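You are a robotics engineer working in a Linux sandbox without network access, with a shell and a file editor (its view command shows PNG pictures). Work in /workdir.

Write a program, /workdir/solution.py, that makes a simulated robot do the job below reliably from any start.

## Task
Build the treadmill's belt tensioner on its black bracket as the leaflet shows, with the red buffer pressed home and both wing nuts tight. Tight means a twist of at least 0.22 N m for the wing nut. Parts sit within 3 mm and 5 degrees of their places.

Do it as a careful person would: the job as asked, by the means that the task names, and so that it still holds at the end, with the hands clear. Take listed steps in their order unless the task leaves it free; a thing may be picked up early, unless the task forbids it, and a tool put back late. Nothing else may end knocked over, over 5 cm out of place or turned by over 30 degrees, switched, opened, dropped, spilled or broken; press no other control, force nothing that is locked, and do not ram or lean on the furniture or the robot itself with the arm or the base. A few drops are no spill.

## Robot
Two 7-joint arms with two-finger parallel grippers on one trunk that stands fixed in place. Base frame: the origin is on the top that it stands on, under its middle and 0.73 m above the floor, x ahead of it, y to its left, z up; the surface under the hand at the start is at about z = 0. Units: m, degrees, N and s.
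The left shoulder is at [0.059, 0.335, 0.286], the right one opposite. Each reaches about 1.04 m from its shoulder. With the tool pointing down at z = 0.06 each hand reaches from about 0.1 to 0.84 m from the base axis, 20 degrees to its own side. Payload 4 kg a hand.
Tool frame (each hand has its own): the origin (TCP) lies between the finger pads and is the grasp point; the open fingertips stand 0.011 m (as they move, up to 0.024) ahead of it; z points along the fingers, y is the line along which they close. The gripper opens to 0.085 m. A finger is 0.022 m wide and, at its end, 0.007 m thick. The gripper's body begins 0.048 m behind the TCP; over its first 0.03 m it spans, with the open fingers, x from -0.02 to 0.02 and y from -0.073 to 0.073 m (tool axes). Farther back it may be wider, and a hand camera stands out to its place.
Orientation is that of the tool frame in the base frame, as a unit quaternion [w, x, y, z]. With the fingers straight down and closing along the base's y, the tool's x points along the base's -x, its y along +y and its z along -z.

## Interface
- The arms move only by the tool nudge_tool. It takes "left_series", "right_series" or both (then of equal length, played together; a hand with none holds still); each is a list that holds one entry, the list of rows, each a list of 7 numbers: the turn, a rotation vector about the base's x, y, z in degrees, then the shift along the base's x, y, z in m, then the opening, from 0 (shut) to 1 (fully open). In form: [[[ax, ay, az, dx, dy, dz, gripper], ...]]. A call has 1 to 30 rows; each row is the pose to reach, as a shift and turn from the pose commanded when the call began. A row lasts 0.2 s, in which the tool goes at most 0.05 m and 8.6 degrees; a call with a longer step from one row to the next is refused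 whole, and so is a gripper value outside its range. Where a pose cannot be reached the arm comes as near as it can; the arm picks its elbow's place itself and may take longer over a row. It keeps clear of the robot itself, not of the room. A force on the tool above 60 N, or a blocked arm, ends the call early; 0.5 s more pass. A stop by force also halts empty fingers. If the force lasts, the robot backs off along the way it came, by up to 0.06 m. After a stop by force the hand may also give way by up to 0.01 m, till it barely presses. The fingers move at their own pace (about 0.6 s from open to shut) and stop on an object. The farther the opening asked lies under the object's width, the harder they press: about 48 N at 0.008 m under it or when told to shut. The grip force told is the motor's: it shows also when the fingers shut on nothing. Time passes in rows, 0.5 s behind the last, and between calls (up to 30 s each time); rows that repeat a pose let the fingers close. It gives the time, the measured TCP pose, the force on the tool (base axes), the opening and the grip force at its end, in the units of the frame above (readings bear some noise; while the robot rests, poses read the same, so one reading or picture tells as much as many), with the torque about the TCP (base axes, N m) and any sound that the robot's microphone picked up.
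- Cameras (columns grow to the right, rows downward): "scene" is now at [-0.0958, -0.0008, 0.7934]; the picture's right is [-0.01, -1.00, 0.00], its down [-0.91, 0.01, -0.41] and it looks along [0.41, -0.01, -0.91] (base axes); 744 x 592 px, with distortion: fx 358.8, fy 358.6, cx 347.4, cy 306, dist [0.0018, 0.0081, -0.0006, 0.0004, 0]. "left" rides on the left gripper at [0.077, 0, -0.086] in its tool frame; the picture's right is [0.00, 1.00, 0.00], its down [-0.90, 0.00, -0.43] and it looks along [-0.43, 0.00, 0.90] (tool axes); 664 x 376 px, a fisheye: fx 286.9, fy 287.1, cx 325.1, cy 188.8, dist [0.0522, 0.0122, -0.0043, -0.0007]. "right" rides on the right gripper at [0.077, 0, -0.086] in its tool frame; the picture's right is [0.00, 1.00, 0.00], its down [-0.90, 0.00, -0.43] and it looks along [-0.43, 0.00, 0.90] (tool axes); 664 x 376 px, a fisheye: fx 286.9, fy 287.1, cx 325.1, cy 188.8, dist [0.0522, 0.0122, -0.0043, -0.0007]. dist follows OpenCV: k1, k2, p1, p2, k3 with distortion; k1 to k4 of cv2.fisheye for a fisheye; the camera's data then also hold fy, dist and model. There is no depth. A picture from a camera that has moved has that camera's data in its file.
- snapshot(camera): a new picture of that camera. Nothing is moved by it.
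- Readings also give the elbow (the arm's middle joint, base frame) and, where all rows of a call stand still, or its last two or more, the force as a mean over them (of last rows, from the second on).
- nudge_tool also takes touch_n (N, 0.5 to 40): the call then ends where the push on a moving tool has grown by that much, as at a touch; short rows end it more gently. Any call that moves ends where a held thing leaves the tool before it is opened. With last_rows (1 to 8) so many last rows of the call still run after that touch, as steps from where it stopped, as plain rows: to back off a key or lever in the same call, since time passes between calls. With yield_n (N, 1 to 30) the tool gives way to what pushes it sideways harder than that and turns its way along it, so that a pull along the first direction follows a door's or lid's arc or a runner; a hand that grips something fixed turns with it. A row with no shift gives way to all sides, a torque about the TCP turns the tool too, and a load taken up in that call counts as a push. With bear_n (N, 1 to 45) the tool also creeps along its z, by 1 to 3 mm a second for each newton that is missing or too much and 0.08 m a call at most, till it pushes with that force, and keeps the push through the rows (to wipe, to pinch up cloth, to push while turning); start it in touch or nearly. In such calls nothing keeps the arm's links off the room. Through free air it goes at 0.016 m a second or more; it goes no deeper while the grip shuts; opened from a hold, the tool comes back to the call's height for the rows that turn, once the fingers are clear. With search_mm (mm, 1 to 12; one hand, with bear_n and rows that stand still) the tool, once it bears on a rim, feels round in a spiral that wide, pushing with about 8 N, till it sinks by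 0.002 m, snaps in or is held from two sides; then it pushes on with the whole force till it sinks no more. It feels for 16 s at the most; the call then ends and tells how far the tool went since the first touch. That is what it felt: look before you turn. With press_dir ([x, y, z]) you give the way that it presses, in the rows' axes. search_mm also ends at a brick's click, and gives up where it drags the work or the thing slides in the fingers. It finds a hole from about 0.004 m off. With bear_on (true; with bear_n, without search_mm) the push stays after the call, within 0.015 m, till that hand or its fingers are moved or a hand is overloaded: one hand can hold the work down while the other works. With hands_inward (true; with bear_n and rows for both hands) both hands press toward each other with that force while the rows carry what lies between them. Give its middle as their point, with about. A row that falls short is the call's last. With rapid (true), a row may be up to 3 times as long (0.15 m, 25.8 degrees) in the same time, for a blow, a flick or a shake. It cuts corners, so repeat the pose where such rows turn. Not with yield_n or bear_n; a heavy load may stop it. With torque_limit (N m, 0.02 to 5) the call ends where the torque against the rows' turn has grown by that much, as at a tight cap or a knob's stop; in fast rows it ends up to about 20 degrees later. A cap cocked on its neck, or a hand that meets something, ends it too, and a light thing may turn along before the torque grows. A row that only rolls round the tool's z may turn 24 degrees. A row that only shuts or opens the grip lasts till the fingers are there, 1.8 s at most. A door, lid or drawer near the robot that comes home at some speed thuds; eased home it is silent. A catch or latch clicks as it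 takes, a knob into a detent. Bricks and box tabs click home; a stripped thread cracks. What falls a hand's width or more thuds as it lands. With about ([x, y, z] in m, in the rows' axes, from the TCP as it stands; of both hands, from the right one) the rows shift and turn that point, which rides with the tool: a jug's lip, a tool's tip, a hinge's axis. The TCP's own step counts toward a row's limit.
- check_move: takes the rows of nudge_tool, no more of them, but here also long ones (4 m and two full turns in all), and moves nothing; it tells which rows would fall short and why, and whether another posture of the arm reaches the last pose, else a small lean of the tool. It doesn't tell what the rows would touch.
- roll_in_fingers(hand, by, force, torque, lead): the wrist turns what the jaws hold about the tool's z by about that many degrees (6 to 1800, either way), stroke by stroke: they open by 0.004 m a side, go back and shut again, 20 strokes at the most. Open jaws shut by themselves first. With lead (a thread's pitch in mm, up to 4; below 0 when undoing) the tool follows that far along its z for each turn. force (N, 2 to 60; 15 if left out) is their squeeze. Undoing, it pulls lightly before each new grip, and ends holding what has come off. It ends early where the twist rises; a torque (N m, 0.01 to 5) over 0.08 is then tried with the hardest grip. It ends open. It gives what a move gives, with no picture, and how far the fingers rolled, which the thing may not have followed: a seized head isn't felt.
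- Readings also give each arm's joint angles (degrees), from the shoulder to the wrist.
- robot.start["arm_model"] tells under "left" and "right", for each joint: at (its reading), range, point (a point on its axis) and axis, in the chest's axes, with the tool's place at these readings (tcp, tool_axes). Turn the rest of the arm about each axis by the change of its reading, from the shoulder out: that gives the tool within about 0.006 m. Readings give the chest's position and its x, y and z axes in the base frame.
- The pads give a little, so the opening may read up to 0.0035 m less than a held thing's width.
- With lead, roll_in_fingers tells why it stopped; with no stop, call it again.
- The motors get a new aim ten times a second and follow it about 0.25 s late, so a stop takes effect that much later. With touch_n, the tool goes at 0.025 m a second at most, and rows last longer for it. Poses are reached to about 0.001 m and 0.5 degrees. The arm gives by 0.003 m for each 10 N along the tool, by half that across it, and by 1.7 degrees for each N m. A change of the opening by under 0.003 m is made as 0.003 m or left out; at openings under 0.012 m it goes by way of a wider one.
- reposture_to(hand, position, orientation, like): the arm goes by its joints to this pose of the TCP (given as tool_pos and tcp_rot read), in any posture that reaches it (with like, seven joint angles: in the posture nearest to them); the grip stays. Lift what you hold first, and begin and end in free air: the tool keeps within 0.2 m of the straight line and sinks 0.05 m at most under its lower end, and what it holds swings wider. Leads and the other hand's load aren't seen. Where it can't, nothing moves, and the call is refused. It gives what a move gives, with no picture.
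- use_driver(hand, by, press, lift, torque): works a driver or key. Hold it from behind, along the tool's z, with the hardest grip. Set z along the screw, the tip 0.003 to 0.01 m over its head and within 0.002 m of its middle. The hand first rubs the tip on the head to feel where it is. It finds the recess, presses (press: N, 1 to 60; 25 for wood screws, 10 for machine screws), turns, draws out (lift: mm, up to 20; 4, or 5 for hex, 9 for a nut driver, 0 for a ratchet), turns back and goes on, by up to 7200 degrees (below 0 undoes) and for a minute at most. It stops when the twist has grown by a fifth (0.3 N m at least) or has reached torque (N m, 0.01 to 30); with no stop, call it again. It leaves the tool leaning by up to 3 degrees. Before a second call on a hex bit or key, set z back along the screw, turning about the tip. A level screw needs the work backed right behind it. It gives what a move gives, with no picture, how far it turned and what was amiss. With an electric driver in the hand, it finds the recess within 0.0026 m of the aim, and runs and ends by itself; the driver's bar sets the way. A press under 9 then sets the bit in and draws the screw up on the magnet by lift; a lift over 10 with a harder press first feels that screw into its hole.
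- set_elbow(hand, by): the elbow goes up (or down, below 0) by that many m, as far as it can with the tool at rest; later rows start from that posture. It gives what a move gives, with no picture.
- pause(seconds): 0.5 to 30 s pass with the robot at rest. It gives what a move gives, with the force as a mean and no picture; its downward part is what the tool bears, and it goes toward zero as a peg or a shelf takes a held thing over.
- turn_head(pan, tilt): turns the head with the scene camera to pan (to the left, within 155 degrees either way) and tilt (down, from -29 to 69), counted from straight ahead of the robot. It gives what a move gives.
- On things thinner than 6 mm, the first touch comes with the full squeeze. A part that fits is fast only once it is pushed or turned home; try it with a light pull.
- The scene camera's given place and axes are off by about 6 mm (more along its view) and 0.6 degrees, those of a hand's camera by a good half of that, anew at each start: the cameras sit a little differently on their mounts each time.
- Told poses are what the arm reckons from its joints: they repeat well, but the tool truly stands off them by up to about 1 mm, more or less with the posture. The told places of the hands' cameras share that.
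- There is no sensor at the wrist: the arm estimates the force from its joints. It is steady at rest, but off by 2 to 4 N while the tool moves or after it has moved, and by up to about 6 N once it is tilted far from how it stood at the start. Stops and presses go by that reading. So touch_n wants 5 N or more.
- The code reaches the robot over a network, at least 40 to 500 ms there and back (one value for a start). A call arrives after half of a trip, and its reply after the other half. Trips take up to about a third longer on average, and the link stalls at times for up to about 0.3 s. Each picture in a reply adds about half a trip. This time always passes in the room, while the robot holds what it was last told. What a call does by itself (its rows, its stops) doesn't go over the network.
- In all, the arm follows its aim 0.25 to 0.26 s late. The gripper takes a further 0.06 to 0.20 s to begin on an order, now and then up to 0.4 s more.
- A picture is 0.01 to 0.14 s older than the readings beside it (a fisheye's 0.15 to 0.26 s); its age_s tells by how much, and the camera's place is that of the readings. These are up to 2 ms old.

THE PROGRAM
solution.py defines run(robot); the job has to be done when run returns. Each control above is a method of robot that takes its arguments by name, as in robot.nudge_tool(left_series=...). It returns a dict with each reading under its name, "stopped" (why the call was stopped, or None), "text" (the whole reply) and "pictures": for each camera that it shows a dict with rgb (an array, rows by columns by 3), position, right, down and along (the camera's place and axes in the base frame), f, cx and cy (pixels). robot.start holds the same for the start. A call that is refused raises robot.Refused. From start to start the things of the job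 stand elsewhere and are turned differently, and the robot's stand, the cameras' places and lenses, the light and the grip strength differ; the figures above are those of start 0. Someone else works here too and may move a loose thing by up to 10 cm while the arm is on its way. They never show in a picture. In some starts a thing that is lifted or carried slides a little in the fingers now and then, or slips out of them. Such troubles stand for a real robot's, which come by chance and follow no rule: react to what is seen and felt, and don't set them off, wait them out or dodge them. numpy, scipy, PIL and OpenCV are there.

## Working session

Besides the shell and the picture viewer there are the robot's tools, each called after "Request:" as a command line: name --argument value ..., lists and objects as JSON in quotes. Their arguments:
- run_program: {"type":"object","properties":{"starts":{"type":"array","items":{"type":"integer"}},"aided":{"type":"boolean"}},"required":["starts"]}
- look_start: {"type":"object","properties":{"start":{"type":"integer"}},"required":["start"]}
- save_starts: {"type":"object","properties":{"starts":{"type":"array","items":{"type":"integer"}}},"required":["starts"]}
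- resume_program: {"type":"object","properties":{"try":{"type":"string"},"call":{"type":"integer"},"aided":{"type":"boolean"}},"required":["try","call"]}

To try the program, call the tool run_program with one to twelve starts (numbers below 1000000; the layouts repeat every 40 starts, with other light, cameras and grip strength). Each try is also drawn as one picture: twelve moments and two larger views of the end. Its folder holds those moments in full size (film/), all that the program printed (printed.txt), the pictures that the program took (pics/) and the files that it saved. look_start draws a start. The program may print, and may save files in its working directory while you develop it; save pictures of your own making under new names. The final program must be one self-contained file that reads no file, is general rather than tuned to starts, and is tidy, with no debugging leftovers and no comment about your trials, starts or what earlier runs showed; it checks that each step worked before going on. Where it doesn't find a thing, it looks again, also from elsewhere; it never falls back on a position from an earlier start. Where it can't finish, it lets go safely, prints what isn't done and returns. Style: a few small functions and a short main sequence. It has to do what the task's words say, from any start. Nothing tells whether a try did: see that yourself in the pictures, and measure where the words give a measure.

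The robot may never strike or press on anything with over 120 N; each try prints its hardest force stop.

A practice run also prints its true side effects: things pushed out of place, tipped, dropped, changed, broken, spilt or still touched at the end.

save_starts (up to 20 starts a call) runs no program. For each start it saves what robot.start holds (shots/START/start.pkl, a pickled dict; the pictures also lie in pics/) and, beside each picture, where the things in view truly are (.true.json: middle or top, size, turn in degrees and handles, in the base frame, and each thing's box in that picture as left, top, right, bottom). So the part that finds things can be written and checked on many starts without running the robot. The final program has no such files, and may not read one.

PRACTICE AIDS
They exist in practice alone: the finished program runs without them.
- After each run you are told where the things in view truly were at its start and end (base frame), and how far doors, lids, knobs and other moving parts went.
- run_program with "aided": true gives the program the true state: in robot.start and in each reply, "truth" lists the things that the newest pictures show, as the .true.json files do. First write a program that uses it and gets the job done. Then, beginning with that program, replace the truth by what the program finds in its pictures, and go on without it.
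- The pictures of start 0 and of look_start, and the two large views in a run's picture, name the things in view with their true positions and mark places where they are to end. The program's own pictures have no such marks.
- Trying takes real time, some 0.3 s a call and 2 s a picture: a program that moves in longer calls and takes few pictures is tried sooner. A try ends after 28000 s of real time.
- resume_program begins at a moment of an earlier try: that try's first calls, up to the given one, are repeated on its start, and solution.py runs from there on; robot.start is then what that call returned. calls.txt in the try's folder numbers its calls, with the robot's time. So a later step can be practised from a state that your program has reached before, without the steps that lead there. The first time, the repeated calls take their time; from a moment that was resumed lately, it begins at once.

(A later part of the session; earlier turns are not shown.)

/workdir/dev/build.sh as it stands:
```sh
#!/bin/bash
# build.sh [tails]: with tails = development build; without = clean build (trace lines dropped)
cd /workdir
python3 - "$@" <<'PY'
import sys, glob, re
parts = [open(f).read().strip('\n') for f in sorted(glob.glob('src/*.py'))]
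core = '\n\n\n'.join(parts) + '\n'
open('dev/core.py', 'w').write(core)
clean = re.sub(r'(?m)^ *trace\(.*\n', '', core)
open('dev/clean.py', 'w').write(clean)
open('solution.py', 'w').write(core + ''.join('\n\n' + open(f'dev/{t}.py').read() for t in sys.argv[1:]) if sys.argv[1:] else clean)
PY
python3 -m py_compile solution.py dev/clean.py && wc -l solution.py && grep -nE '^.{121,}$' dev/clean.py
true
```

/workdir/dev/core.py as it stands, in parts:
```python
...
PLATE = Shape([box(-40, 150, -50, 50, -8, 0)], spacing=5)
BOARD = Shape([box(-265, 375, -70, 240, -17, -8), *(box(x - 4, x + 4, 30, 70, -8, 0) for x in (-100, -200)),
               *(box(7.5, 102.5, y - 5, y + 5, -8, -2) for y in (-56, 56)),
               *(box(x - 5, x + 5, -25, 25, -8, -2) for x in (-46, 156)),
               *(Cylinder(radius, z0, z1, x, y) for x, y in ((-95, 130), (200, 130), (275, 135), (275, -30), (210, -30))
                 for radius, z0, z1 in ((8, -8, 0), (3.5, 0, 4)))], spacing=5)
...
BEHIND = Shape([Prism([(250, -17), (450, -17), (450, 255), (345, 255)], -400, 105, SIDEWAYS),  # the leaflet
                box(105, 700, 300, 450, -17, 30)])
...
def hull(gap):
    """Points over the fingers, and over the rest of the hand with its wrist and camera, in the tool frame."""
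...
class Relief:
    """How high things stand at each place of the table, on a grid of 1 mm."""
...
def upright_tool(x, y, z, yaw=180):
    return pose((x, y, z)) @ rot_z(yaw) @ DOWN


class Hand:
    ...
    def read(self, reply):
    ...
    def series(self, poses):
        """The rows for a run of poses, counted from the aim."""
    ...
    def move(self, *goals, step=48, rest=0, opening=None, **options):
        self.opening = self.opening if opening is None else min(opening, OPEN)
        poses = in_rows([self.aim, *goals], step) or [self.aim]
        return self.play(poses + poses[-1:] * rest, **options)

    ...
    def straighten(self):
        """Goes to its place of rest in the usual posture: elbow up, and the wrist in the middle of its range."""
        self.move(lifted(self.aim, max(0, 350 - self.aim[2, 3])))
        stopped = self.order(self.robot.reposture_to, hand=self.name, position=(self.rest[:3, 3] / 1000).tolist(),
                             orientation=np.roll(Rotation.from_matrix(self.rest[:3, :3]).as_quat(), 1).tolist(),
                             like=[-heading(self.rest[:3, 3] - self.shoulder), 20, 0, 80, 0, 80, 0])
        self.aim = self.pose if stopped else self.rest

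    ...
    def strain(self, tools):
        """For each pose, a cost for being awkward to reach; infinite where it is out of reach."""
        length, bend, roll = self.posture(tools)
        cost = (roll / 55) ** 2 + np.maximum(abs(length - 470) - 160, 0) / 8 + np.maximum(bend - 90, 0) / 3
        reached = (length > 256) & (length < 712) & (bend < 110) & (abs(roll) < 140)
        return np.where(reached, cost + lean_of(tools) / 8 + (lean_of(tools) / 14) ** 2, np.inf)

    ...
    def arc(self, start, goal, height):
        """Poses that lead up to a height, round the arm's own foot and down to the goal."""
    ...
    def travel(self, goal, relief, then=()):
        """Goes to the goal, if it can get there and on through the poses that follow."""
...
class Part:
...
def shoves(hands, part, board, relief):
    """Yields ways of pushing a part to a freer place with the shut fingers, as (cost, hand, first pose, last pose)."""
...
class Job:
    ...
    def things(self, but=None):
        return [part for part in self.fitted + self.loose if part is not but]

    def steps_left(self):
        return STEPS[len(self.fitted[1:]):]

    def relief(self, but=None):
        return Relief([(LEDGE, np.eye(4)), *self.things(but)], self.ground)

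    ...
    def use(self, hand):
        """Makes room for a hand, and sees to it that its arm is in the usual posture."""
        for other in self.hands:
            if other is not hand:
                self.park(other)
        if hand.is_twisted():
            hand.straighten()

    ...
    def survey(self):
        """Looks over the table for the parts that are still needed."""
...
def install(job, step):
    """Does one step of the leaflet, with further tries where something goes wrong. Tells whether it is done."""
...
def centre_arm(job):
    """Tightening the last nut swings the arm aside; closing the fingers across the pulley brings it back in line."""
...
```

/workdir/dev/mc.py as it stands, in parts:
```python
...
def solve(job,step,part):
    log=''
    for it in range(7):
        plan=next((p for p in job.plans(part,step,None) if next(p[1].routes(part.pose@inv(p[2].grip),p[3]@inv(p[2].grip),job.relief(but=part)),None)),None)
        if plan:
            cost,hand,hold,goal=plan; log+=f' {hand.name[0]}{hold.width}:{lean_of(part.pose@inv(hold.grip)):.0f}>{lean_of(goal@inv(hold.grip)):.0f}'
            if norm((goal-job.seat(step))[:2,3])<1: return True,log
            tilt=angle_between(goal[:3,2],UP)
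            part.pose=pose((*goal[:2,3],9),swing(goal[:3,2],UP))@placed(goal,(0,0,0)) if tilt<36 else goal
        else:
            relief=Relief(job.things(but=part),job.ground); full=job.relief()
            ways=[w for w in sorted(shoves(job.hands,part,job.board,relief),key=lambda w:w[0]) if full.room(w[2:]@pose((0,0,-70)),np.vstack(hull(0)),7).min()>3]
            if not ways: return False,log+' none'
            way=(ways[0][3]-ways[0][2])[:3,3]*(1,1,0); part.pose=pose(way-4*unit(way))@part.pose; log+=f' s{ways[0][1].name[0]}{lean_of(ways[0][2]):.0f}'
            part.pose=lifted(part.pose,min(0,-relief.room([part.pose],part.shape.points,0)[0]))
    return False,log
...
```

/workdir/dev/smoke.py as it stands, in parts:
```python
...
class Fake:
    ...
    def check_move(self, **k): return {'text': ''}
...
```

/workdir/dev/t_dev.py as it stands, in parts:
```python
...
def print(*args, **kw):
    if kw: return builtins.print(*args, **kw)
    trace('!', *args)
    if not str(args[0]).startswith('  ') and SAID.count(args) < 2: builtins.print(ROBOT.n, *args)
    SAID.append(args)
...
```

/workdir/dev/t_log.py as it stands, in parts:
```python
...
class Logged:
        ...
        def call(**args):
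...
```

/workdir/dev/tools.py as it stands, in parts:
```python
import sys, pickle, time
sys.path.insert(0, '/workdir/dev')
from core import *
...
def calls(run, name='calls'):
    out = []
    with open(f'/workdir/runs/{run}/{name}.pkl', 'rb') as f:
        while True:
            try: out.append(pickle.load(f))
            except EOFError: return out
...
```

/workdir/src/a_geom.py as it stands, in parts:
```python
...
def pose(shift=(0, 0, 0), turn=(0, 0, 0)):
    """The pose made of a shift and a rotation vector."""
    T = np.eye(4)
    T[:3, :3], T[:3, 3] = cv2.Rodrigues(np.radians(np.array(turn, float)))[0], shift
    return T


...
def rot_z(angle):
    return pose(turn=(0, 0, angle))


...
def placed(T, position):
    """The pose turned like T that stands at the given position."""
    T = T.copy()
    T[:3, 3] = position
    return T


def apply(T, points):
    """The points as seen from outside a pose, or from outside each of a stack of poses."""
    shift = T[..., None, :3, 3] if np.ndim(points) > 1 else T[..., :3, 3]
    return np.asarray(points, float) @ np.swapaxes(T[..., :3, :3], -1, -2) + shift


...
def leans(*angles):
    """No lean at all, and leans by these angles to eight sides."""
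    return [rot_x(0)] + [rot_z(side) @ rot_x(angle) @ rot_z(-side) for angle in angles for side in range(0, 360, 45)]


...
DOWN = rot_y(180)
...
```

```bash
cd /workdir; cat src/l_place.py src/m_fasten.py
```

```text
# ------------------------------------------------------------------------------------------ placing parts

PECKS = [np.zeros(2)] + [apply(rot_z(angle), (radius, 0, 0))[:2]
                         for radius, step in ((0.9, 60), (1.8, 30), (2.7, 20)) for angle in range(0, 360, step)]


def locate(job, base, views, held=None):
    """Finds just where the bracket or the arm stands now, with the round parts on it. Gives how it has moved."""
    members = [base] + [part for step, part in zip(STEPS, job.fitted[1:])
                        if step.base == base.kind and step.kind in ROUND]
    group = Group(members + [(PLATE, base.pose)] * (base.kind == "bracket"), base.pose)
    views = [view.among(part for part in job.things(but=held) if part not in members) for view in views]
    T = refine(group, base.pose, views, (3, 3, 0.3, 0.01, 0.01, 1.5), (7, 5, 4, 3, 2, 2, 1.5, 1.5))
    trace("base", inv(base.pose) @ T, agreement(group, T, views))
    moved = T @ inv(base.pose)
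    for part in members:
        part.pose = moved @ part.pose
    return moved


def hover(job, hand, part, hold, goal, step):
    """Brings a held part over a goal, and looks how it is held and where its seat is. Gives the goal as seen."""
    relief, views = job.relief(but=part), []
    tool = goal @ inv(part.grip)
    over = lifted(tool, 26 - relief.room([goal], part.shape.points, 2)[0])
    for shift in ((0, 50, 0), (-50, 0, 0), (0, -50, 0)) if step else ():
        aside = pose(tool[:3, :3] @ shift * (1, 1, 0)) @ over
        rise = max(25, 16 - relief.room([aside], hand.points(), 10)[0])
        trace("aside", rise)
        if rise < 80 and hand.travel(lifted(aside, rise), relief, [over, tool]):
            views.append(hand.look())
    if not hand.travel(over, relief, [tool]):
        return None
    views.append(hand.look())
    if not hand.is_holding:
        raise Missing(f"the {part.kind} has slipped out of the fingers")
    part.grip = fit_held(part, views[-2:], hand.gap / hold.width)
    hand.load = apply(part.grip, part.shape.points)
    if step:
        views = [view.among([(part.shape, view.tool @ part.grip)]) for view in views]
        goal = locate(job, job.base(step.base), views, part) @ goal
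    return goal


def wiggle(hand, part):
    """Bears on a held part while turning it to and fro about its pin, so that a second hole finds its pin, too."""
    pressed = lifted(hand.aim @ part.grip, -5)
    hand.move(*(pressed @ rot_z(angle) @ inv(part.grip) for angle in (0, 1, 2, 2, 1, 0, -1, -2, -2, -1, 0)), rest=1)
    trace("wiggle", hand.pose[2, 3] - hand.aim[2, 3], hand.force)


def insert(hand, part, tool, engaged):
    """Lowers a held part onto its pin, and feels round till the hand gets below a height. Tells whether it did."""
    hand.move(lifted(tool, (hand.aim - tool)[2, 3] - 21), step=10, rest=1)
    for shift in PECKS:
        target = pose((*shift, -1)) @ tool
        if shift.any():
            hand.move(lifted(target, hand.height_over(target) + 2.5), rest=1)
        hand.move(target, step=2, touch_n=7)
        trace("peck", shift, (hand.pose - tool)[:3, 3], hand.force, hand.gap, engaged - tool[2, 3])
        if part.kind == "arm" and hand.pose[2, 3] > engaged:
            wiggle(hand, part)
        part.pose, high = hand.pose @ part.grip, hand.height_over(tool)
        if part.kind != "nut" and high > 2 and hand.pose[2, 3] < engaged + 4 * (part.kind == "arm"):
            hand.move(lifted(target, max(high - 13, -8)), step=1.5, touch_n=26 - np.clip(hand.force[2] - 3, 0, 15))
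            trace("push", (hand.pose - tool)[:3, 3], hand.force, hand.gap)
        if hand.pose[2, 3] < engaged:
            return True
    hand.move(lifted(hand.aim, 14), step=10)
    return False


def lay_down(hand, part, tool):
    hand.move(lifted(tool, 10), step=10, rest=1)
    hand.move(lifted(tool, 0.5), step=1.5, touch_n=6)
    trace("laid", (hand.pose - tool)[:3, 3], hand.force)
    part.pose = hand.pose @ part.grip


def bring_over(job, hand, part, hold, step, seat_too):
    """Brings a held part over the best goal that the hand can get to. Gives that goal, and the set it is from."""
    relief = job.relief(but=part)
    for goals in job.goal_sets(part, step, seat_too):
        for _, goal in best_goals(hand, hold._replace(grip=part.grip), goals, relief, slack=2.2):
            goal = hover(job, hand, part, hold, goal, step if goals.on_seat else None)
            if goal is not None:
                return goal, goals
    raise Trouble(f"there is nowhere to put the {part.kind}")


def deliver(job, hand, part, hold, step):
    """Puts a held part on its pin, or else on the board, to be taken anew. Tells whether it is on its pin."""
    for attempt in range(6):
        goal, goals = bring_over(job, hand, part, hold, step, seat_too=attempt < 3)
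        tool = goal @ inv(part.grip)
        is_crowded = job.relief(but=part).crowding(lifted(tool, 3.5)[None], hold.width)[0] == np.inf
        if is_crowded or lean_of(tool) > goals.lean + 5:
            continue
        engaged = (tool + job.seat(step) - goal)[2, 3] + step.entry - 2.5
        if not goals.on_seat:
            lay_down(hand, part, tool)
        elif not insert(hand, part, tool, engaged):
            continue
        was_held = hand.is_holding
        hand.let_go(hold.width, 12 if part.kind == "arm" else 16 + 2 * part.shape.middle[2])
        if not was_held:
            raise Missing(f"the {part.kind} has slipped out of the fingers")
        return goals.on_seat
    raise Trouble(f"the {part.kind} does not go where it should")


def is_on_pin(job, hand, part, step):
    """Looks whether a part sits on its pin, at any height."""
    part.pose = lifted(job.seat(step), step.entry / 2)
    views = close_views(job, hand, part)
    if not views:
        return False
    guesses = [part.pose @ rot_z(yaw) for yaw in range(0, 180 if part.kind == "nut" else 1, 10)]
    part.pose, quality = scan(part.shape, guesses, views, (2, 2, step.entry / 2), 1, (1, 1, 2, 2, 2, 10))
    trace("on pin", inv(job.seat(step)) @ part.pose, quality)
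    return quality > 0.55


def place(job, hand, part, hold, step):
    """Delivers a held part, and tells whether it is on its pin. One that gets away may have fallen right onto it."""
    try:
        return deliver(job, hand, part, hold, step)
    except Trouble as trouble:
        trace("!", str(trouble))
        hand.set_down()
        if not is_on_pin(job, hand, part, step):
            raise Missing(trouble) from trouble
        return True
# ------------------------------------------------------------------------------------ pressing and turning

STIFFNESS, HARDEST, SLACK = 3.3, 51, 2.4  # N for each mm that the arm gives, N, mm


def press_poses(job, last, part, step, turn):
    """Ways (hand, poses) of setting the fingertips on a part at its seat, on both sides of its pin; best first."""
    seat, relief = job.seat(step), job.relief(but=part)
    top = 12 if part.kind == "arm" else 2 * part.shape.middle[2]
    yaws = lean_and_yaw(last.aim)[1] + np.arange(0, 360, 15)
    tools = chain(pose(seat[:3, 3]), [upright_tool(0, 0, top + fingertip(step.straddle), yaw) for yaw in yaws])
    crowded = relief.room(tools, hull(step.straddle)[1], 7) < 3
    options = []
    for hand in job.hands:
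        detours = abs(angle_between(tools[:, :3, 0], last.aim[:3, 0]) - turn) / 2 if hand is last else 60
        costs = 100 * crowded + hand.strain(tools) + detours
        options += [(costs[k], hand, tools[k]) for k in np.argsort(costs)[:3] if costs[k] < np.inf]
    above = max(part.pose[2, 3] - seat[2, 3], 0) + 12
    return [(hand, (lifted(T, above), T)) for _, hand, T in sorted(options, key=lambda option: option[0])]


def bear_down(hand, tool, is_home):
    """Pushes ever harder, till a part is at home or gives way no more. Gives the height that is left over a pose."""
    high = hand.height_over(tool)
    for _ in range(25):
        trace("press", hand.force[2], high, hand.force, hand.gap, hand.heard)
        if is_home(high) or high < -SLACK:
            break
        hand.move(lifted(hand.aim, -min((HARDEST - hand.force[2]) / STIFFNESS, 5)), step=2, rest=1)
        gain, high = high - hand.height_over(tool), hand.height_over(tool)
        if gain < 0.25 and hand.force[2] > HARDEST - 4:
            break
    return high


def press(job, last, part, step, again):
    """Presses a part home, as told by the height of the fingertips, or by the snap of the buffer."""
    def is_home(high):
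        if part.kind == "buffer":
            return "snap" in last.heard + hand.heard
        return high < 0.9 and (part.kind != "arm" or hand.force[2] > 15)

    hand, (tool,) = job.approach(press_poses(job, last, part, step, 90 * again), part)
    hand.move(opening=step.straddle, rest=1)
    if hand.gap > step.straddle + 4:
        part.pose = lifted(part.pose, 15)
        hand.let_go(hand.gap, 15)
        raise Trouble(f"the {part.kind} sits too high on its pin")
    hand.move(lifted(tool, -4), step=2, touch_n=9)
    if again:
        hand.move(*[pose((*shift, hand.height_over(tool) - 4)) @ tool for shift in PECKS[18::-1]], step=1)
    high = bear_down(hand, tool, is_home)
    hand.move(lifted(tool, high + 3), step=3)
    hand.let_go(step.straddle, 8)
    is_done = is_home(high) if part.kind == "buffer" else abs(high) < SLACK
    part.pose = lifted(job.seat(step), 0 if is_done else high)
    if not is_done and (high < -SLACK or again and part.kind == "buffer"):
        raise Missing(f"the {part.kind} is not on its pin")
    if not is_done:
        raise Trouble(f"the {part.kind} sticks on its pin")


def stroke_poses(job, last, nut, seat):
    """Ways (hand, poses) of turning a wing nut by half a turn, best first."""
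    relief, options = job.relief(but=nut), []
    for hand, off in product(job.hands, (0, -22, 22, -44, 44)):
        yaw = heading(seat[:3, 3] - hand.shoulder) + 270 + off
        tools = chain(upright_tool(*seat[:3, 3] + (2 + fingertip(16)) * UP, yaw), [rot_z(a) for a in range(0, 181, 30)])
        is_crowded = relief.room(tools, hull(48)[1], 14).min() < 0
        cost = hand.strain(tools).mean() + 20 * (hand is not last) + 100 * is_crowded
        options.append((cost, hand, (lifted(tools[3], 30), *tools[::3])))
    return [(hand, poses) for cost, hand, poses in sorted(options, key=lambda option: option[0]) if cost < np.inf]


def find_wings(job, hand, nut, start):
    """Looks from above which way the wings of a nut on its thread point."""
    hand.move(lifted(start @ rot_z(90), 30), opening=48, rest=2)
    guesses = [nut.pose @ rot_z(yaw) for yaw in range(0, 180, 10)]
    views = [hand.look().among(job.things(but=nut))]
    T, quality = scan(nut.shape, guesses, views, (2, 2, 0), 1, (1.5, 1.5, 0.5, 0.5, 0.5, 20))
    trace("nut", inv(nut.pose) @ T, quality)
    if quality > 0.45:
        nut.pose = placed(rot_z(heading(T[:3, 0])), nut.pose[:3, 3])


def screw(hand, start, angle, height):
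    """Turns a wing nut by its hub, half a turn at a stroke, till it has withstood the twist twice running.

    Gives whether it has, and how high it still stands by the turns that were made.
    """
    def at(angle, height):
        return lifted(start @ rot_z(angle), max(height, -0.5))

    hand.move(at(angle, 30))
    hand.move(at(angle, height), step=4, touch_n=9)
    stops = 0
    for _ in range(22):
        hand.move(opening=0, rest=2)
        if abs(hand.gap - 16) > 3.5:
            break
        goals = [at(a, height - 0.7 - (a - angle) / 360 * PITCH) for a in np.linspace(angle, 180, 3)[1:]]
        stopped = hand.move(*goals, torque_limit=TWIST)
        turned_by = (lean_and_yaw(start)[1] - lean_and_yaw(hand.aim)[1] - angle + 90) % 360 - 90
        trace("stroke", angle, turned_by, hand.gap, hand.force, (hand.pose - start)[:3, 3], height, str(stopped)[:60], hand.heard)
        stops = 0 if not stopped else stops + 1 if turned_by < 30 else 1
        angle, height = angle + turned_by, height - turned_by / 360 * PITCH
        if stops == 2:
            break
        hand.move(opening=48, rest=2)
        if angle > 160:
            angle -= 180
            hand.move(at(angle + 90, height), at(angle, height))
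    return stops == 2, height


def tighten(job, last, nut, step, again):
    """Screws a wing nut down till it is tight, and checks by the count of turns that it has come to its seat."""
    seat = job.seat(step)
    height = np.clip(nut.pose[2, 3] - seat[2, 3], 0, step.entry - HUB)
    nut.pose = placed(nut.pose, lifted(seat, height)[:3, 3]) @ rot_z(60 * again)
    hand, (start, *_) = job.approach(stroke_poses(job, last, nut, seat), nut)
    find_wings(job, hand, nut, start)
    is_tight, height = screw(hand, start, (lean_and_yaw(start)[1] - heading(nut.pose[:3, 0]) + 20) % 180 - 20, height)
    is_gone = hand.gap < 11
    hand.let_go(48 - PLAY)
    if is_gone:
        raise Missing("the wing nut is not on its thread")
    nut.pose = placed(nut.pose, lifted(seat, max(height, 0))[:3, 3])
    find_wings(job, hand, nut, start)
    if not is_tight or height > SLACK:
        raise Trouble("the wing nut is not tight on its seat")


def fasten(job, hand, part, step):
    """Presses or screws a part home, and tells whether it is. One that merely perches on its pin is taken anew."""
    for attempt in range(4):
        try:
            (tighten if step.kind == "nut" else press)(job, hand, part, step, again=attempt > 0)
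        except Trouble as trouble:
            is_perched = step.kind != "nut" and (part.pose - job.seat(step))[2, 3] > step.entry - 2
            if isinstance(trouble, Missing) or attempt and is_perched:
                raise
            print(f"{step.kind}: {trouble}")
        else:
            job.loose.remove(part)
            job.fitted.append(part)
            trace("FITTED", step.kind)
            return True
    return False
```

```bash
cd /workdir; export OMP_NUM_THREADS=1; mkdir -p /tmp/old && cp dev/tools.py dev/mc.py /tmp/old/ && cp /tmp/core_before.py /tmp/old/core.py && cd /tmp/old && sed -i "s#/workdir/dev#/tmp/old#" tools.py && grep -n "def shoves" -A22 core.py | head -40; grep -n "def shove(" -A22 core.py
```

```text
1058:def shoves(hand, part, board, relief):
1059-    """Yields ways of pushing a part to a freer place with the shut fingers, as (cost, hand, first pose, last pose)."""
1060-    highest = max(0, apply(part.pose, part.shape.corners)[:, 2].max() - part.middle[2] - 6)
1061-    for way, turn, lean, length in product(range(0, 360, 20), (90, -90), (0, 20, -20), (25, 45)):
1062-        frame = pose(part.middle) @ rot_z(way)
1063-        ahead, aside, _ = apply(inv(frame) @ part.pose, part.shape.points).T
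1064-        steps = [pose(share * length * frame[:3, 0]) for share in np.linspace(0, 1, 8)]
1065-        behind = pose((ahead[abs(aside) < 16].min() - 12, 0, 0), (lean, 0, 0))
1066-        tools = chain(steps, frame @ behind @ upright_tool(0, 0, fingertip(0), turn))
1067-        drop = relief.room(tools, hull(0)[0], 2).min() - 1.5
1068-        tools, places = lifted(tools, -drop), chain(steps[2:], part.pose)
1069-        floors = relief.room(places, part.shape.points, 0)
1070-        is_clear = floors.min() > -1.5 and floors[-1] < 3 and relief.room(tools, hull(0)[1], 14).min() > 3
1071-        if is_clear and drop > -highest:
1072-            crowded = sum(relief.room(places[-1], part.shape.points, margin) < -1.5 for margin in (4, 7, 14, 30))
1073-            remote = norm(places[-1, :3, 3] - apply(board, FREE_MIDDLE))
1074-            cost = hand.strain(tools).max() + 15 * crowded + 0.7 * remote + length / 3 + 100 * (drop < 0)
1075-            yield cost, hand, tools[0], tools[-1]
1076-
1077-
1078-def sights(hand, part, relief):
1079-    """Pairs of poses from which a hand can have a close look at a part, best first."""
1080-    leans = [rot_x(0)] + [rot_z(a) @ rot_x(lean) @ rot_z(-a) for lean in (18, 36) for a in range(0, 360, 45)]
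1236:def shove(job, part):
1237-    """Pushes a part a little way with the shut fingers, to where there is more room for taking it."""
1238-    relief = job.relief(but=part)
1239-    part.pose = lifted(part.pose, -max(relief.room([part.pose], part.shape.points, 0)[0], -5))
1240-    ways = [way for hand in job.hands for way in shoves(hand, part, job.board, relief) if way[0] < np.inf]
1241-    for _, hand, first, last in sorted(ways, key=lambda way: way[0])[:12:2]:
1242-        job.use(hand)
1243-        hand.opening = 0
1244-        if hand.travel(lifted(first, 2 * part.shape.radius), job.relief(), [first, last]):
1245-            trace("shove", hand.name, first, last)
1246-            if not hand.move(first, step=4, touch_n=9):
1247-                hand.move(last, step=4, touch_n=12)
1248-            way = (hand.aim - first)[:3, 3] * (1, 1, 0)
1249-            part.pose = pose(way - 4 * unit(way)) @ part.pose
1250-            back = pose(-3 * unit(way)) @ hand.aim
1251-            hand.move(back, lifted(back, 2 * part.shape.radius), step=10)
1252-            return
1253-
1254-
1255-def grip(job, hand, part, hold):
1256-    """Looks once more from just above a part, takes it and lifts it."""
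1257-    views = [hand.look().among(job.things(but=part))]
1258-    T, quality = scan(part.shape, [part.pose], views, (4, 4, 0), 1, (2, 2, 0.01, 0.01, 0.01, 2))
```

```bash
cd /tmp/old; export OMP_NUM_THREADS=1; python3 - <<'E'
s=open('mc.py').read()
a=s.index("            relief=Relief(job.things(but=part),job.ground); full")
b=s.index("            if not ways:")
s=s[:a]+"            relief=job.relief(but=part); ways=sorted((w for h in job.hands for w in shoves(h,part,job.board,relief) if w[0]<np.inf),key=lambda w:w[0])\n"+s[b:]
open('mc.py','w').write(s)
E
(PYTHONPATH=$PYTHONPATH:/tmp/old timeout 400 python3 mc.py list 28,41,65 > /tmp/o1.txt 2>&1 &); PYTHONPATH=$PYTHONPATH:/tmp/old timeout 400 python3 mc.py list 71,76,97,15,17,40,42,57; sleep 5; cat /tmp/o1.txt
```

```text
71 FAIL nut tilt 180 [344. -63.  19.] board [68. 93.]  r16:0>0 sr0 sr0 sr0 sr0 sr0 sr0 21s
76 FAIL nut tilt 180 [355.  59.  19.] board [-54. 104.]  l16:0>0 sr0 sr0 sr0 sr0 sr0 sr0 22s
97 FAIL nut tilt 123 [ 299. -157.   24.] board [111.  49.]  sr20 sr20 sr0 sr0 sr0 sr0 sr0 13s
15 ok   spacer tilt 90 [171. -58.   9.] board [ 62. -80.]  sl20 l18:15>15 r18:40>36 l18:0>0 12s
17 ok   pulley tilt 90 [ 116. -189.   28.] board [ 294. -133.]  sl20 r55:40>36 l55:0>0 8s
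40 ok   nut tilt 123 [333. -29.  16.] board [34. 81.]  sr20 l39:3>30 r39:0>63 r16:0>0 7s
42 ok   nut tilt 123 [335. -39.  16.] board [144.  85.]  sl0 r39:3>30 r39:0>63 l16:0>0 6s
57 ok   nut tilt 123 [331.  64.  16.] board [41. 81.]  sl20 sr20 r39:3>30 r39:0>63 l16:0>0 9s
28 FAIL nut tilt 180 [ 294. -143.   19.] board [148.  94.]  l16:0>0 sr0 sr0 sr0 sr0 sr0 sr0 22s
41 FAIL nut tilt 180 [ 293. -112.   19.] board [117.  93.]  l16:0>0 sr0 sr0 sr0 sr0 sr0 sr0 23s
65 FAIL nut tilt 0 [ 505. -127.   10.] board [ 82. 255.]  none 1s
```

```bash
cd /workdir; cat dev/t_log.py dev/t_dev.py; cat dev/st.py; cat dev/tr.sh; ls runs/029_start330 | head -20; cat runs/029_start330/printed.txt | tail -30
```

```text
import pickle, time, os
np.set_printoptions(suppress=True, precision=2, linewidth=170)
class Logged:
    """Development only: records every call and reply."""
    def __init__(self, robot):
        self.robot, self.start, self.Refused = robot, robot.start, robot.Refused
        self.file = open('calls.pkl', 'wb'); self.truth = {}; self.n = 0; self.clock = 0
        self.note('start', {}, dict(robot.start))
    def note(self, name, args, reply):
        pickle.dump((name, args, reply), self.file); self.file.flush()
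        if isinstance(reply, dict):
            self.clock = reply.get('clock', self.clock)
            for t in reply.get('truth') or []:
                self.truth[(t['name'], round(t['centre'][0], 2), round(t['centre'][1], 2))] = t
    def __getattr__(self, name):
        def call(**args):
            self.n += 1
            try: reply = getattr(self.robot, name)(**args)
            except self.Refused as e:
                print('REFUSED', name, e); self.note(name, args, str(e)); raise
            self.note(name, args, dict(reply))
            if name == 'check_move' and 'short' in reply['text']: print('   check:', reply['text'][:150].replace('\n', ' '))
            if reply.get('stopped') and 'as much as was asked' not in reply['stopped']: print('   STOP', self.n, name, reply['stopped'][:200])
            return reply
        return call
ROBOT = None
def short(x):
    if isinstance(x, np.ndarray) and x.shape == (4, 4):
        return '<' + short(x[:3, 3]) + ' ' + short(turn_of(x)) + '>'
    if isinstance(x, np.ndarray): return ','.join(f'{v:.1f}' for v in x)
    return f'{x:.2f}' if isinstance(x, (float, np.floating)) else str(x)
TRACE = open('trace.txt', 'w')
TRACES = open('trace.pkl', 'wb')
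def trace(*args, **more):
    pickle.dump((ROBOT.n, [a if isinstance(a, (str, float, int, np.ndarray, np.floating)) else str(a) for a in args], more), TRACES); TRACES.flush()
    print(f'{ROBOT.n} {ROBOT.clock:.0f}s', *map(short, args), file=TRACE, flush=True)
import builtins, traceback
SAID = []
def print(*args, **kw):
    if kw: return builtins.print(*args, **kw)
    trace('!', *args)
    if not str(args[0]).startswith('  ') and SAID.count(args) < 2: builtins.print(ROBOT.n, *args)
    SAID.append(args)
plain_run = run
def run(robot):
    global ROBOT
    ROBOT = Logged(robot); t0 = time.time()
    try: plain_run(ROBOT)
    except Exception as e: print('CRASH', repr(e)); traceback.print_exc(file=TRACE)
    finally: trace('end real', time.time() - t0, 'cpu', time.process_time())

plain_fetch = fetch
def fetch(job, step):
    trace('fetch', step.kind, board=job.board, loose=[(p.kind, p.pose) for p in job.loose], fitted=[(p.kind, p.pose) for p in job.fitted])
    return plain_fetch(job, step)
"""Rebuilds the job as it stood at a fetch of a logged run."""
from tools import *
def state(run,n):
    Tr=calls(run,'trace'); C=calls(run)
    i=max(k for k,(c,a,m) in enumerate(Tr) if a[0]=='fetch' and c<=n); m=Tr[i][2]
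    class R: start=C[0][2]
    job=Job(R); job.board=m['board']; job.ground=Relief([(s,job.board) for s in (BOARD,PLATE,BEHIND)],job.ground)
    job.fitted=[Part(k,T) for k,T in m['fitted']]; job.loose=[Part(k,T) for k,T in m['loose']]
    kind=Tr[i][1][1]; step=next(s for s in STEPS if s.kind==kind)
    a=next(a for c,a,_ in Tr[i:] if a[0]=='inspect')
    part=min((p for p in job.loose if p.kind==kind),key=lambda p:norm((p.pose-a[3])[:3,3])); part.pose=tidied(kind,a[4],[]) if kind!='guide' else a[4]
    return job,step,part
def picture(job,part,half=110,s=3,extra=()):
    h=job.relief().heights; x,y=(part.middle[:2]-Relief.corner).astype(int)
    im=cv2.applyColorMap(np.uint8(np.clip(np.sqrt(h[x-half:x+half,y-half:y+half])*28,0,255)),cv2.COLORMAP_TURBO)[::-1,::-1]
    im=cv2.resize(im.copy(),None,fx=s,fy=s,interpolation=cv2.INTER_NEAREST)
    for p in extra: cv2.circle(im,(int((half-(p[1]-part.middle[1]))*s),int((half-(p[0]-part.middle[0]))*s)),1,(255,255,255),-1)
    return im
if __name__=='__main__':
    ims=[]
    for a in sys.argv[1:]:
        run,n=a.split(':'); job,step,part=state(run,int(n)); relief=job.relief()
        print(a,part.kind,show(part.pose))
        holds={h:[x for f in FACES[part.kind] for x in holds_on(f,part,h,relief)] for h in job.hands}
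        print('  holds',{h.name:(len(holds[h]),sorted({(x.width,round(lean_of(part.pose@inv(x.grip)))) for x in holds[h]})[:6]) for h in holds})
        for goals in job.goal_sets(part,step):
            P=ranked_plans({h:0 for h in job.hands},holds,goals,job.relief(but=part))
            print('  ',len(goals.poses),len(P),[(round(c),h.name[0],round(lean_of(part.pose@inv(x.grip))),round(lean_of(g@inv(x.grip)))) for c,h,x,g in P[:3]],end=';')
        print(); im=picture(job,part,s=2); cv2.putText(im,a[9:],(3,15),0,.5,(255,255,255)); ims.append(im)
    grid(ims,4)
#!/bin/bash
# tr.sh RUN FROM TO [pattern to drop]
awk -v a=$2 -v b=$3 '$1>=a && $1<=b' /workdir/runs/$1/trace.txt | grep -v "check:" | grep -vE "${4:-XXXX}" | cut -c1-${W:-170}
calls.pkl
calls.txt
film
film.png
pics
printed.txt
solution.py
trace.pkl
trace.txt
175 washer: the right hand was stopped on its way
208 washer: the washer could not be taken as it lay
548 washer: the washer could not be taken as it lay
625 Not done: washer, nut, guide
```

```bash
cd /workdir; cat dev/t_pin.py | head -60
```

```text
plain_place = place
def place(job, hand, part, hold, step):
    ok = plain_place(job, hand, part, hold, step)
    if ok:
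        keep = part.pose
        trace('PIN+', step.kind)
        is_on_pin(job, hand, part, step)
        trace('PIN keep', inv(job.seat(step)) @ keep)
    return ok
plain_install = install
def install(job, step):
    if job.board is not None:
        trace('PIN-', step.kind)
        is_on_pin(job, job.active_hand(), Part(step.kind, np.eye(4)), step)
    return plain_install(job, step)
```

```bash
cd /workdir; W=200 dev/tr.sh 029_start330 480 560 | tail -50; sed -n '535,552p' runs/029_start330/calls.txt | cut -c1-160
```

```text
480 818s peck -0.9,1.6 -1.4,1.7,10.6 -0.9,0.6,2.2 54.80 6.50
482 820s peck -1.6,0.9 -2.1,0.8,10.5 -1.2,0.3,2.0 54.80 6.50
484 823s peck -1.8,0.0 -1.8,0.6,10.5 -1.1,-0.2,2.7 54.80 6.50
486 825s peck -1.6,-0.9 -2.0,-0.8,10.4 -0.9,0.7,3.2 54.80 6.50
488 828s peck -0.9,-1.6 -1.2,-1.6,10.5 -0.6,0.6,2.8 54.80 6.50
490 831s peck -0.0,-1.8 -0.6,-1.6,1.6 -0.2,0.9,7.6 54.80 6.50
495 839s press 1.90 1.05 0.6,1.8,1.9 33.60 
496 840s press 13.20 0.95 -0.4,4.0,13.2 34.00 
497 841s press 25.00 0.75 -1.4,6.7,25.0 34.30 
500 845s FITTED pulley
500 845s fetch bearing
505 850s inspect left bearing <336.2,-219.6,17.0 -0.0,-0.0,-9.8> <335.8,-220.1,17.0 0.0,-0.0,134.1> 0.93
507 854s plan left 22.98 30 lean 0.00 then 0.02 <201.2,-38.9,71.2 -0.0,-0.0,135.2>
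508 854s before grip -0.4,-1.2,0.0 0.72
510 856s down -0.0,-0.0,-0.2 1.2,0.4,0.6
511 858s grip 29.50 1.0,0.4,0.9 True -0.3,-0.2,-0.3
512 859s aside 25
515 862s aside 25
518 864s aside 25
524 868s held bearing <-0.0,-0.2,-0.2 0.7,0.4,-0.0> 0.67 <0.5,-0.4,-0.9 1.0,0.2,-0.0> 0.69 <1.9,-0.6,-3.2 3.0,-0.6,-0.0> 0.72
524 868s base <0.9,-0.1,0.3 -0.0,-0.0,-0.0> 0.65
526 875s peck 0.0,0.0 -0.5,-0.1,2.9 0.8,0.6,2.7 29.30 7.00
527 877s push -0.2,-0.6,1.0 -0.7,3.3,23.9 29.30
532 885s press 2.90 5.89 -1.0,0.6,2.9 13.90 
533 887s press 13.70 5.79 -1.8,3.0,13.7 13.90 
534 888s press 22.60 4.59 -2.2,5.1,22.6 13.90 
535 889s press 26.00 1.29 -1.9,6.1,26.0 13.90 
536 891s press 37.80 0.29 -2.4,8.9,37.8 14.90 
539 895s FITTED bearing
539 895s fetch washer
548 914s inspect right washer <32.8,-57.6,0.0 0.0,-0.0,173.6> <33.1,-56.8,-0.0 -0.0,-0.0,-133.1> 0.95
548 914s ! washer: the washer could not be taken as it lay
548 914s fetch washer
553 922s inspect right washer <33.1,-56.8,0.0 -0.0,-0.0,-145.5> <32.5,-57.8,-0.0 -0.0,-0.0,-161.8> 0.93
553 922s ! washer: the washer could not be taken as it lay
553 922s fetch washer
558 928s inspect right washer <32.5,-57.8,0.0 -0.0,-0.0,-157.8> <32.5,-57.5,-0.0 -0.0,-0.0,-169.3> 0.92
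558 928s ! washer: the washer could not be taken as it lay
558 928s fetch washer
535 889.4 s nudge_tool
536 890.8 s nudge_tool
537 892.6 s nudge_tool
538 894.0 s nudge_tool
539 894.9 s nudge_tool
540 896.0 s check_move
541 901.4 s nudge_tool
542 902.2 s nudge_tool
543 907.5 s reposture_to
544 907.7 s check_move
545 912.7 s nudge_tool
546 912.8 s snapshot
547 914.5 s nudge_tool
548 914.6 s snapshot
549 917.3 s check_move
550 920.3 s nudge_tool
551 920.4 s snapshot
552 922.0 s nudge_tool
```

```bash
cd /workdir; cat > dev/mkres.py <<'E'
"""mkres.py RUN CALL: writes dev/t_res.py, a tail that goes on from the job state at that call."""
from tools import *
run,n=sys.argv[1],int(sys.argv[2]); Tr=calls(run,'trace'); C=calls(run)
m=[m for c,a,m in Tr if a[0]=='fetch' and c<=n][-1]
L=lambda T:np.round(T,4).tolist()
am={h:{'point':np.array(C[0][2]['arm_model'][h]['point']).tolist()} for h in('left','right')}
open('/workdir/dev/t_res.py','w').write(f'''
def assemble(job):
    job.board = np.array({L(m['board'])})
    job.ground = Relief([(s, job.board) for s in (BOARD, PLATE, BEHIND)], job.ground)
    job.fitted = [Part(k, np.array(T)) for k, T in {[(k,L(T)) for k,T in m['fitted']]}]
    job.loose = [Part(k, np.array(T)) for k, T in {[(k,L(T)) for k,T in m['loose']]}]
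    job.survey()
    if all(install(job, step) for step in job.steps_left()):
        centre_arm(job)
logged_run = run
def run(robot):
    robot.start.setdefault("arm_model", {am})
    logged_run(robot)
''')
E
dev/py mkres.py 029_start330 539; dev/build.sh t_log t_dev t_res
```

```text
1766 solution.py
```

Request:
resume_program --try "029_start330" --call 539 --aided true

```text
start 330: the program ran to its end; ended at 1296 s after 234 calls; force stops 0; side effects: none; picture: runs/030_start330/film.png
truly, at the start (base frame, m): pivot bush middle [0.108, 0.058, 0.011], turned -82.0 degrees; swing arm middle [0.226, 0.22, 0.05], turned -54.0 degrees; thick washer middle [0.33, 0.15, 0.019], turned -90.0 degrees; axle spacer middle [0.118, -0.02, 0.006], turned -161.0 degrees; ball bearing middle [0.17, -0.22, 0.022], turned -90.0 degrees; idler pulley middle [0.249, -0.187, 0.023], turned 113.0 degrees; ball bearing middle [0.335, -0.22, 0.022], turned -90.0 degrees; thick washer middle [0.33, -0.145, 0.019], turned -90.0 degrees; belt guide middle [0.023, -0.202, 0.031], turned -168.0 degrees; stop buffer middle [0.135, 0.252, 0.021], turned -45.0 degrees; wing nut middle [0.352, 0.093, 0.017], turned -164.0 degrees; wing nut middle [0.343, -0.095, 0.017], turned -36.0 degrees; tensioner leaflet middle [0.55, 0.2, 0.133], turned -90.0 degrees; peg tin middle [0.56, -0.21, 0.02], turned -90.0 degrees; peg middle [0.54, -0.3, 0.008], turned -6.0 degrees; tensioner parts board middle [0.285, 0.0, 0.011], turned -90.0 degrees
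truly, at the end (base frame, m): pivot bush middle [0.201, 0.055, 0.028], turned -143.0 degrees; swing arm middle [0.201, 0.008, 0.062], turned -90.0 degrees; thick washer middle [0.033, -0.057, 0.002], turned -151.0 degrees; idler pulley middle [0.201, -0.039, 0.063], turned 109.0 degrees; ball bearing middle [0.201, -0.04, 0.073], turned -92.0 degrees; thick washer middle [0.201, 0.055, 0.041], turned -47.0 degrees; belt guide middle [0.023, -0.202, 0.031], turned -168.0 degrees; stop buffer middle [0.201, 0.005, 0.029], turned 37.0 degrees; wing nut middle [0.201, 0.055, 0.053], turned -125.0 degrees; wing nut middle [0.341, -0.094, 0.017], turned -36.0 degrees; teal t-shirt middle [0.482, -0.678, 0.022], its own corners (two of the hem, then the upper outer ends) [[0.524, -0.698, 0.001], [0.489, -0.664, 0.022], [0.566, -0.745, 0.003], [0.514, -0.604, 0.001]], the middle of its top edge [0.382, -0.756, 0.004], 24% lying open; serviette middle [0.04, -0.773, 0.017], its own corners [[0.043, -0.704, 0.003], [-0.029, -0.76, 0.001], [0.02, -0.909, 0.001], [0.12, -0.77, 0.001]], 34% lying open
44 washer: the washer could not be taken as it lay
56 washer: the washer could not be taken as it lay
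234 Not done: washer, nut, guide
```

```bash
cd /workdir; W=220 dev/tr.sh 030_start330 0 80 | head -50
```

```text
30 938s survey <200.4,55.1,17.0 0.0,-0.0,-90.0> guide [  24. -201.   31.] washer [ 34. -57.   2.] nut [341. -94.  17.]
30 938s fetch washer
37 966s inspect right washer <34.4,-57.1,-0.0 -0.0,-0.0,-48.9> <32.4,-57.5,-0.0 0.0,-0.0,168.5> 0.92
44 976s ! washer: the washer could not be taken as it lay
44 976s fetch washer
49 986s inspect right washer <32.4,-57.5,0.0 0.0,-0.0,134.5> <32.3,-57.5,-0.0 0.0,-0.0,140.8> 0.92
56 997s ! washer: the washer could not be taken as it lay
56 997s fetch washer
63 1009s inspect right washer <32.3,-57.5,0.0 0.0,-0.0,124.2> <32.3,-57.8,-0.0 0.0,-0.0,167.0> 0.92
70 1019s ! washer: the washer could not be taken as it lay
70 1019s fetch washer
75 1029s inspect right washer <32.3,-57.8,0.0 0.0,-0.0,143.9> <32.5,-57.6,-0.0 0.0,-0.0,168.8> 0.92
```

```bash
cd /workdir; grep -n "check" runs/030_start330/trace.txt | head -10 | cut -c1-260; dev/py - <<'E'
from tools import *
C=calls('030_start330')
for i in range(36,46):
    n,a,r=C[i]
    print(i,n, (r['text'][:700] if n=='check_move' else '') if isinstance(r,dict) else r)
E
```

```text
4:40 976s !    check: left hand would fall short: row 10, 11 (row 10: the arm would meet the robot's body; short by 0.019 m and 0.0 degrees; another posture of the arm reac
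5:41 976s !    check: left hand would fall short: row 10, 11 (row 10: the arm would meet the robot's body; short by 0.019 m and 0.0 degrees; another posture of the arm reac
6:42 976s !    check: left hand would fall short: row 10, 11 (row 10: the arm would meet the robot's body; short by 0.019 m and 0.0 degrees; another posture of the arm reac
7:43 976s !    check: left hand would fall short: row 10, 11 (row 10: the arm would meet the robot's body; short by 0.019 m and 0.0 degrees; another posture of the arm reac
8:44 976s !    check: left hand would fall short: row 14, 15 (row 14: the arm would meet the robot's body; short by 0.019 m and 0.0 degrees; another posture of the arm reac
12:52 997s !    check: left hand would fall short: row 10, 11 (row 10: the arm would meet the robot's body; short by 0.019 m and 0.0 degrees; another posture of the arm reac
13:53 997s !    check: left hand would fall short: row 10, 11 (row 10: the arm would meet the robot's body; short by 0.019 m and 0.0 degrees; another posture of the arm reac
14:54 997s !    check: left hand would fall short: row 10, 11 (row 10: the arm would meet the robot's body; short by 0.019 m and 0.0 degrees; another posture of the arm reac
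15:55 997s !    check: left hand would fall short: row 10, 11 (row 10: the arm would meet the robot's body; short by 0.019 m and 0.0 degrees; another posture of the arm reac
16:56 997s !    check: left hand would fall short: row 14, 15 (row 14: the arm would meet the robot's body; short by 0.019 m and 0.0 degrees; another posture of the arm reac
36 nudge_tool 
37 snapshot 
38 check_move every row is in reach
39 nudge_tool 
40 check_move left hand would fall short: row 10, 11 (row 10: the arm would meet the robot's body; short by 0.019 m and 0.0 degrees; another posture of the arm reaches the last pose)
41 check_move left hand would fall short: row 10, 11 (row 10: the arm would meet the robot's body; short by 0.019 m and 0.0 degrees; another posture of the arm reaches the last pose)
42 check_move left hand would fall short: row 10, 11 (row 10: the arm would meet the robot's body; short by 0.019 m and 0.0 degrees; another posture of the arm reaches the last pose)
43 check_move left hand would fall short: row 10, 11 (row 10: the arm would meet the robot's body; short by 0.019 m and 0.0 degrees; another posture of the arm reaches the last pose)
44 check_move left hand would fall short: row 14, 15 (row 14: the arm would meet the robot's body; short by 0.019 m and 0.0 degrees; another posture of the arm reaches the last pose)
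45 check_move every row is in reach
```

```bash
cd /workdir; cat src/a_geom.py; cat > dev/t_p.py <<'E'
import re
def assemble(job):
    job.board = BOARD0
    job.ground = Relief([(s, job.board) for s in (BOARD, PLATE, BEHIND)], job.ground)
    job.fitted = FITTED0
    out = []
    for hand in job.hands:
        hand.straighten()
    for hand in job.hands:
        job.use(hand); hand.opening = 0
        hand.travel(upright_tool(250, 0, 200), job.relief()); hand.move(rest=3)
        for bearing in (-60, -100, 0):
            d = apply(rot_z(bearing), (1, 0, 0))
            for L in leans(20, 35, 50):
                for yaw in range(0, 360, 90):
                    T0 = rot_z(bearing) @ L @ rot_z(yaw) @ DOWN
                    if T0[:3, 2] @ d > 0.05: continue
                    floor = apply(T0, hull(0)[0])[:, 2].min()
                    T = placed(T0, 60 * d + (0, 0, 2 - floor))
                    far = pose(120 * d + (0, 0, 0)) @ T
                    if not np.isfinite(hand.strain(np.array([T]))).all(): continue
                    route = hand.arc(hand.aim, far, 135)
                    try: text = job.hands[0].robot.check_move(**hand.series([*route, T]))['text']
                    except Exception as e: text = repr(e)
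                    out.append((hand.name, bearing, T, len(route), text))
    pickle.dump(out, open('probe.pkl', 'wb'))
    print(len(out))
E
python3 - <<'E'
s=open('/workdir/dev/t_res.py').read()
L=s.split('\n')
b=[l for l in L if l.startswith('    job.board =')][0].strip().replace('job.board','BOARD0')
f=[l for l in L if l.startswith('    job.fitted =')][0].strip().replace('job.fitted','FITTED0')
p=open('/workdir/dev/t_p.py').read()
open('/workdir/dev/t_p.py','w').write(b+'\n'+f+'\n'+p)
E
dev/build.sh t_log t_dev t_res t_p
```

```text
"""Builds the treadmill's belt tensioner on its bracket, in the order of the leaflet.

Lengths are in mm and angles in degrees; a pose is a 4 x 4 matrix in the base frame. Parts are found by
fitting their shapes to the pictures of the hand cameras.
"""
import copy
from collections import namedtuple
from functools import cache, cached_property, reduce
from itertools import islice, pairwise, product

import cv2
import numpy as np
from scipy import ndimage
from scipy.spatial.transform import Rotation


class Trouble(Exception):
    """A step did not work out."""


# ------------------------------------------------------------------------------------------------ poses

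def pose(shift=(0, 0, 0), turn=(0, 0, 0)):
    """The pose made of a shift and a rotation vector."""
    T = np.eye(4)
    T[:3, :3], T[:3, 3] = cv2.Rodrigues(np.radians(np.array(turn, float)))[0], shift
    return T


def rot_x(angle):
    return pose(turn=(angle, 0, 0))


def rot_y(angle):
    return pose(turn=(0, angle, 0))


def rot_z(angle):
    return pose(turn=(0, 0, angle))


def lifted(T, height):
    return pose((0, 0, height)) @ T


def placed(T, position):
    """The pose turned like T that stands at the given position."""
    T = T.copy()
    T[:3, 3] = position
    return T


def apply(T, points):
    """The points as seen from outside a pose, or from outside each of a stack of poses."""
    shift = T[..., None, :3, 3] if np.ndim(points) > 1 else T[..., :3, 3]
    return np.asarray(points, float) @ np.swapaxes(T[..., :3, :3], -1, -2) + shift


def chain(*stacks):
    """All products of one pose out of each stack."""
    return reduce(lambda a, b: (a[:, None] @ b).reshape(-1, 4, 4), (np.reshape(stack, (-1, 4, 4)) for stack in stacks))


def dot(a, b):
    return (a * b).sum(-1)


def norm(v):
    return np.linalg.norm(v, axis=-1)


def unit(v):
    return v / (norm(v)[..., None] + 1e-9)


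def angle_between(a, b):
    return np.degrees(np.arccos(np.clip(dot(unit(a), unit(b)), -1, 1)))


def lean_of(tools):
    return angle_between(tools[..., :3, 2], -UP)


def turn_of(R):
    return Rotation.from_matrix(R[:3, :3]).as_rotvec(degrees=True)


def heading(v):
    return np.degrees(np.arctan2(v[1], v[0]))


def wrap(angle):
    return (angle + 180) % 360 - 180


def leans(*angles):
    """No lean at all, and leans by these angles to eight sides."""
    return [rot_x(0)] + [rot_z(side) @ rot_x(angle) @ rot_z(-side) for angle in angles for side in range(0, 360, 45)]


def swing(a, b):
    """The shortest rotation vector that takes direction a to direction b."""
    return unit(np.cross(a, b)) * angle_between(a, b)


inv = np.linalg.inv
UP = np.array([0.0, 0.0, 1.0])
DOWN = rot_y(180)
SIDEWAYS = pose(turn=120 * unit(np.ones(3)))

1797 solution.py
```

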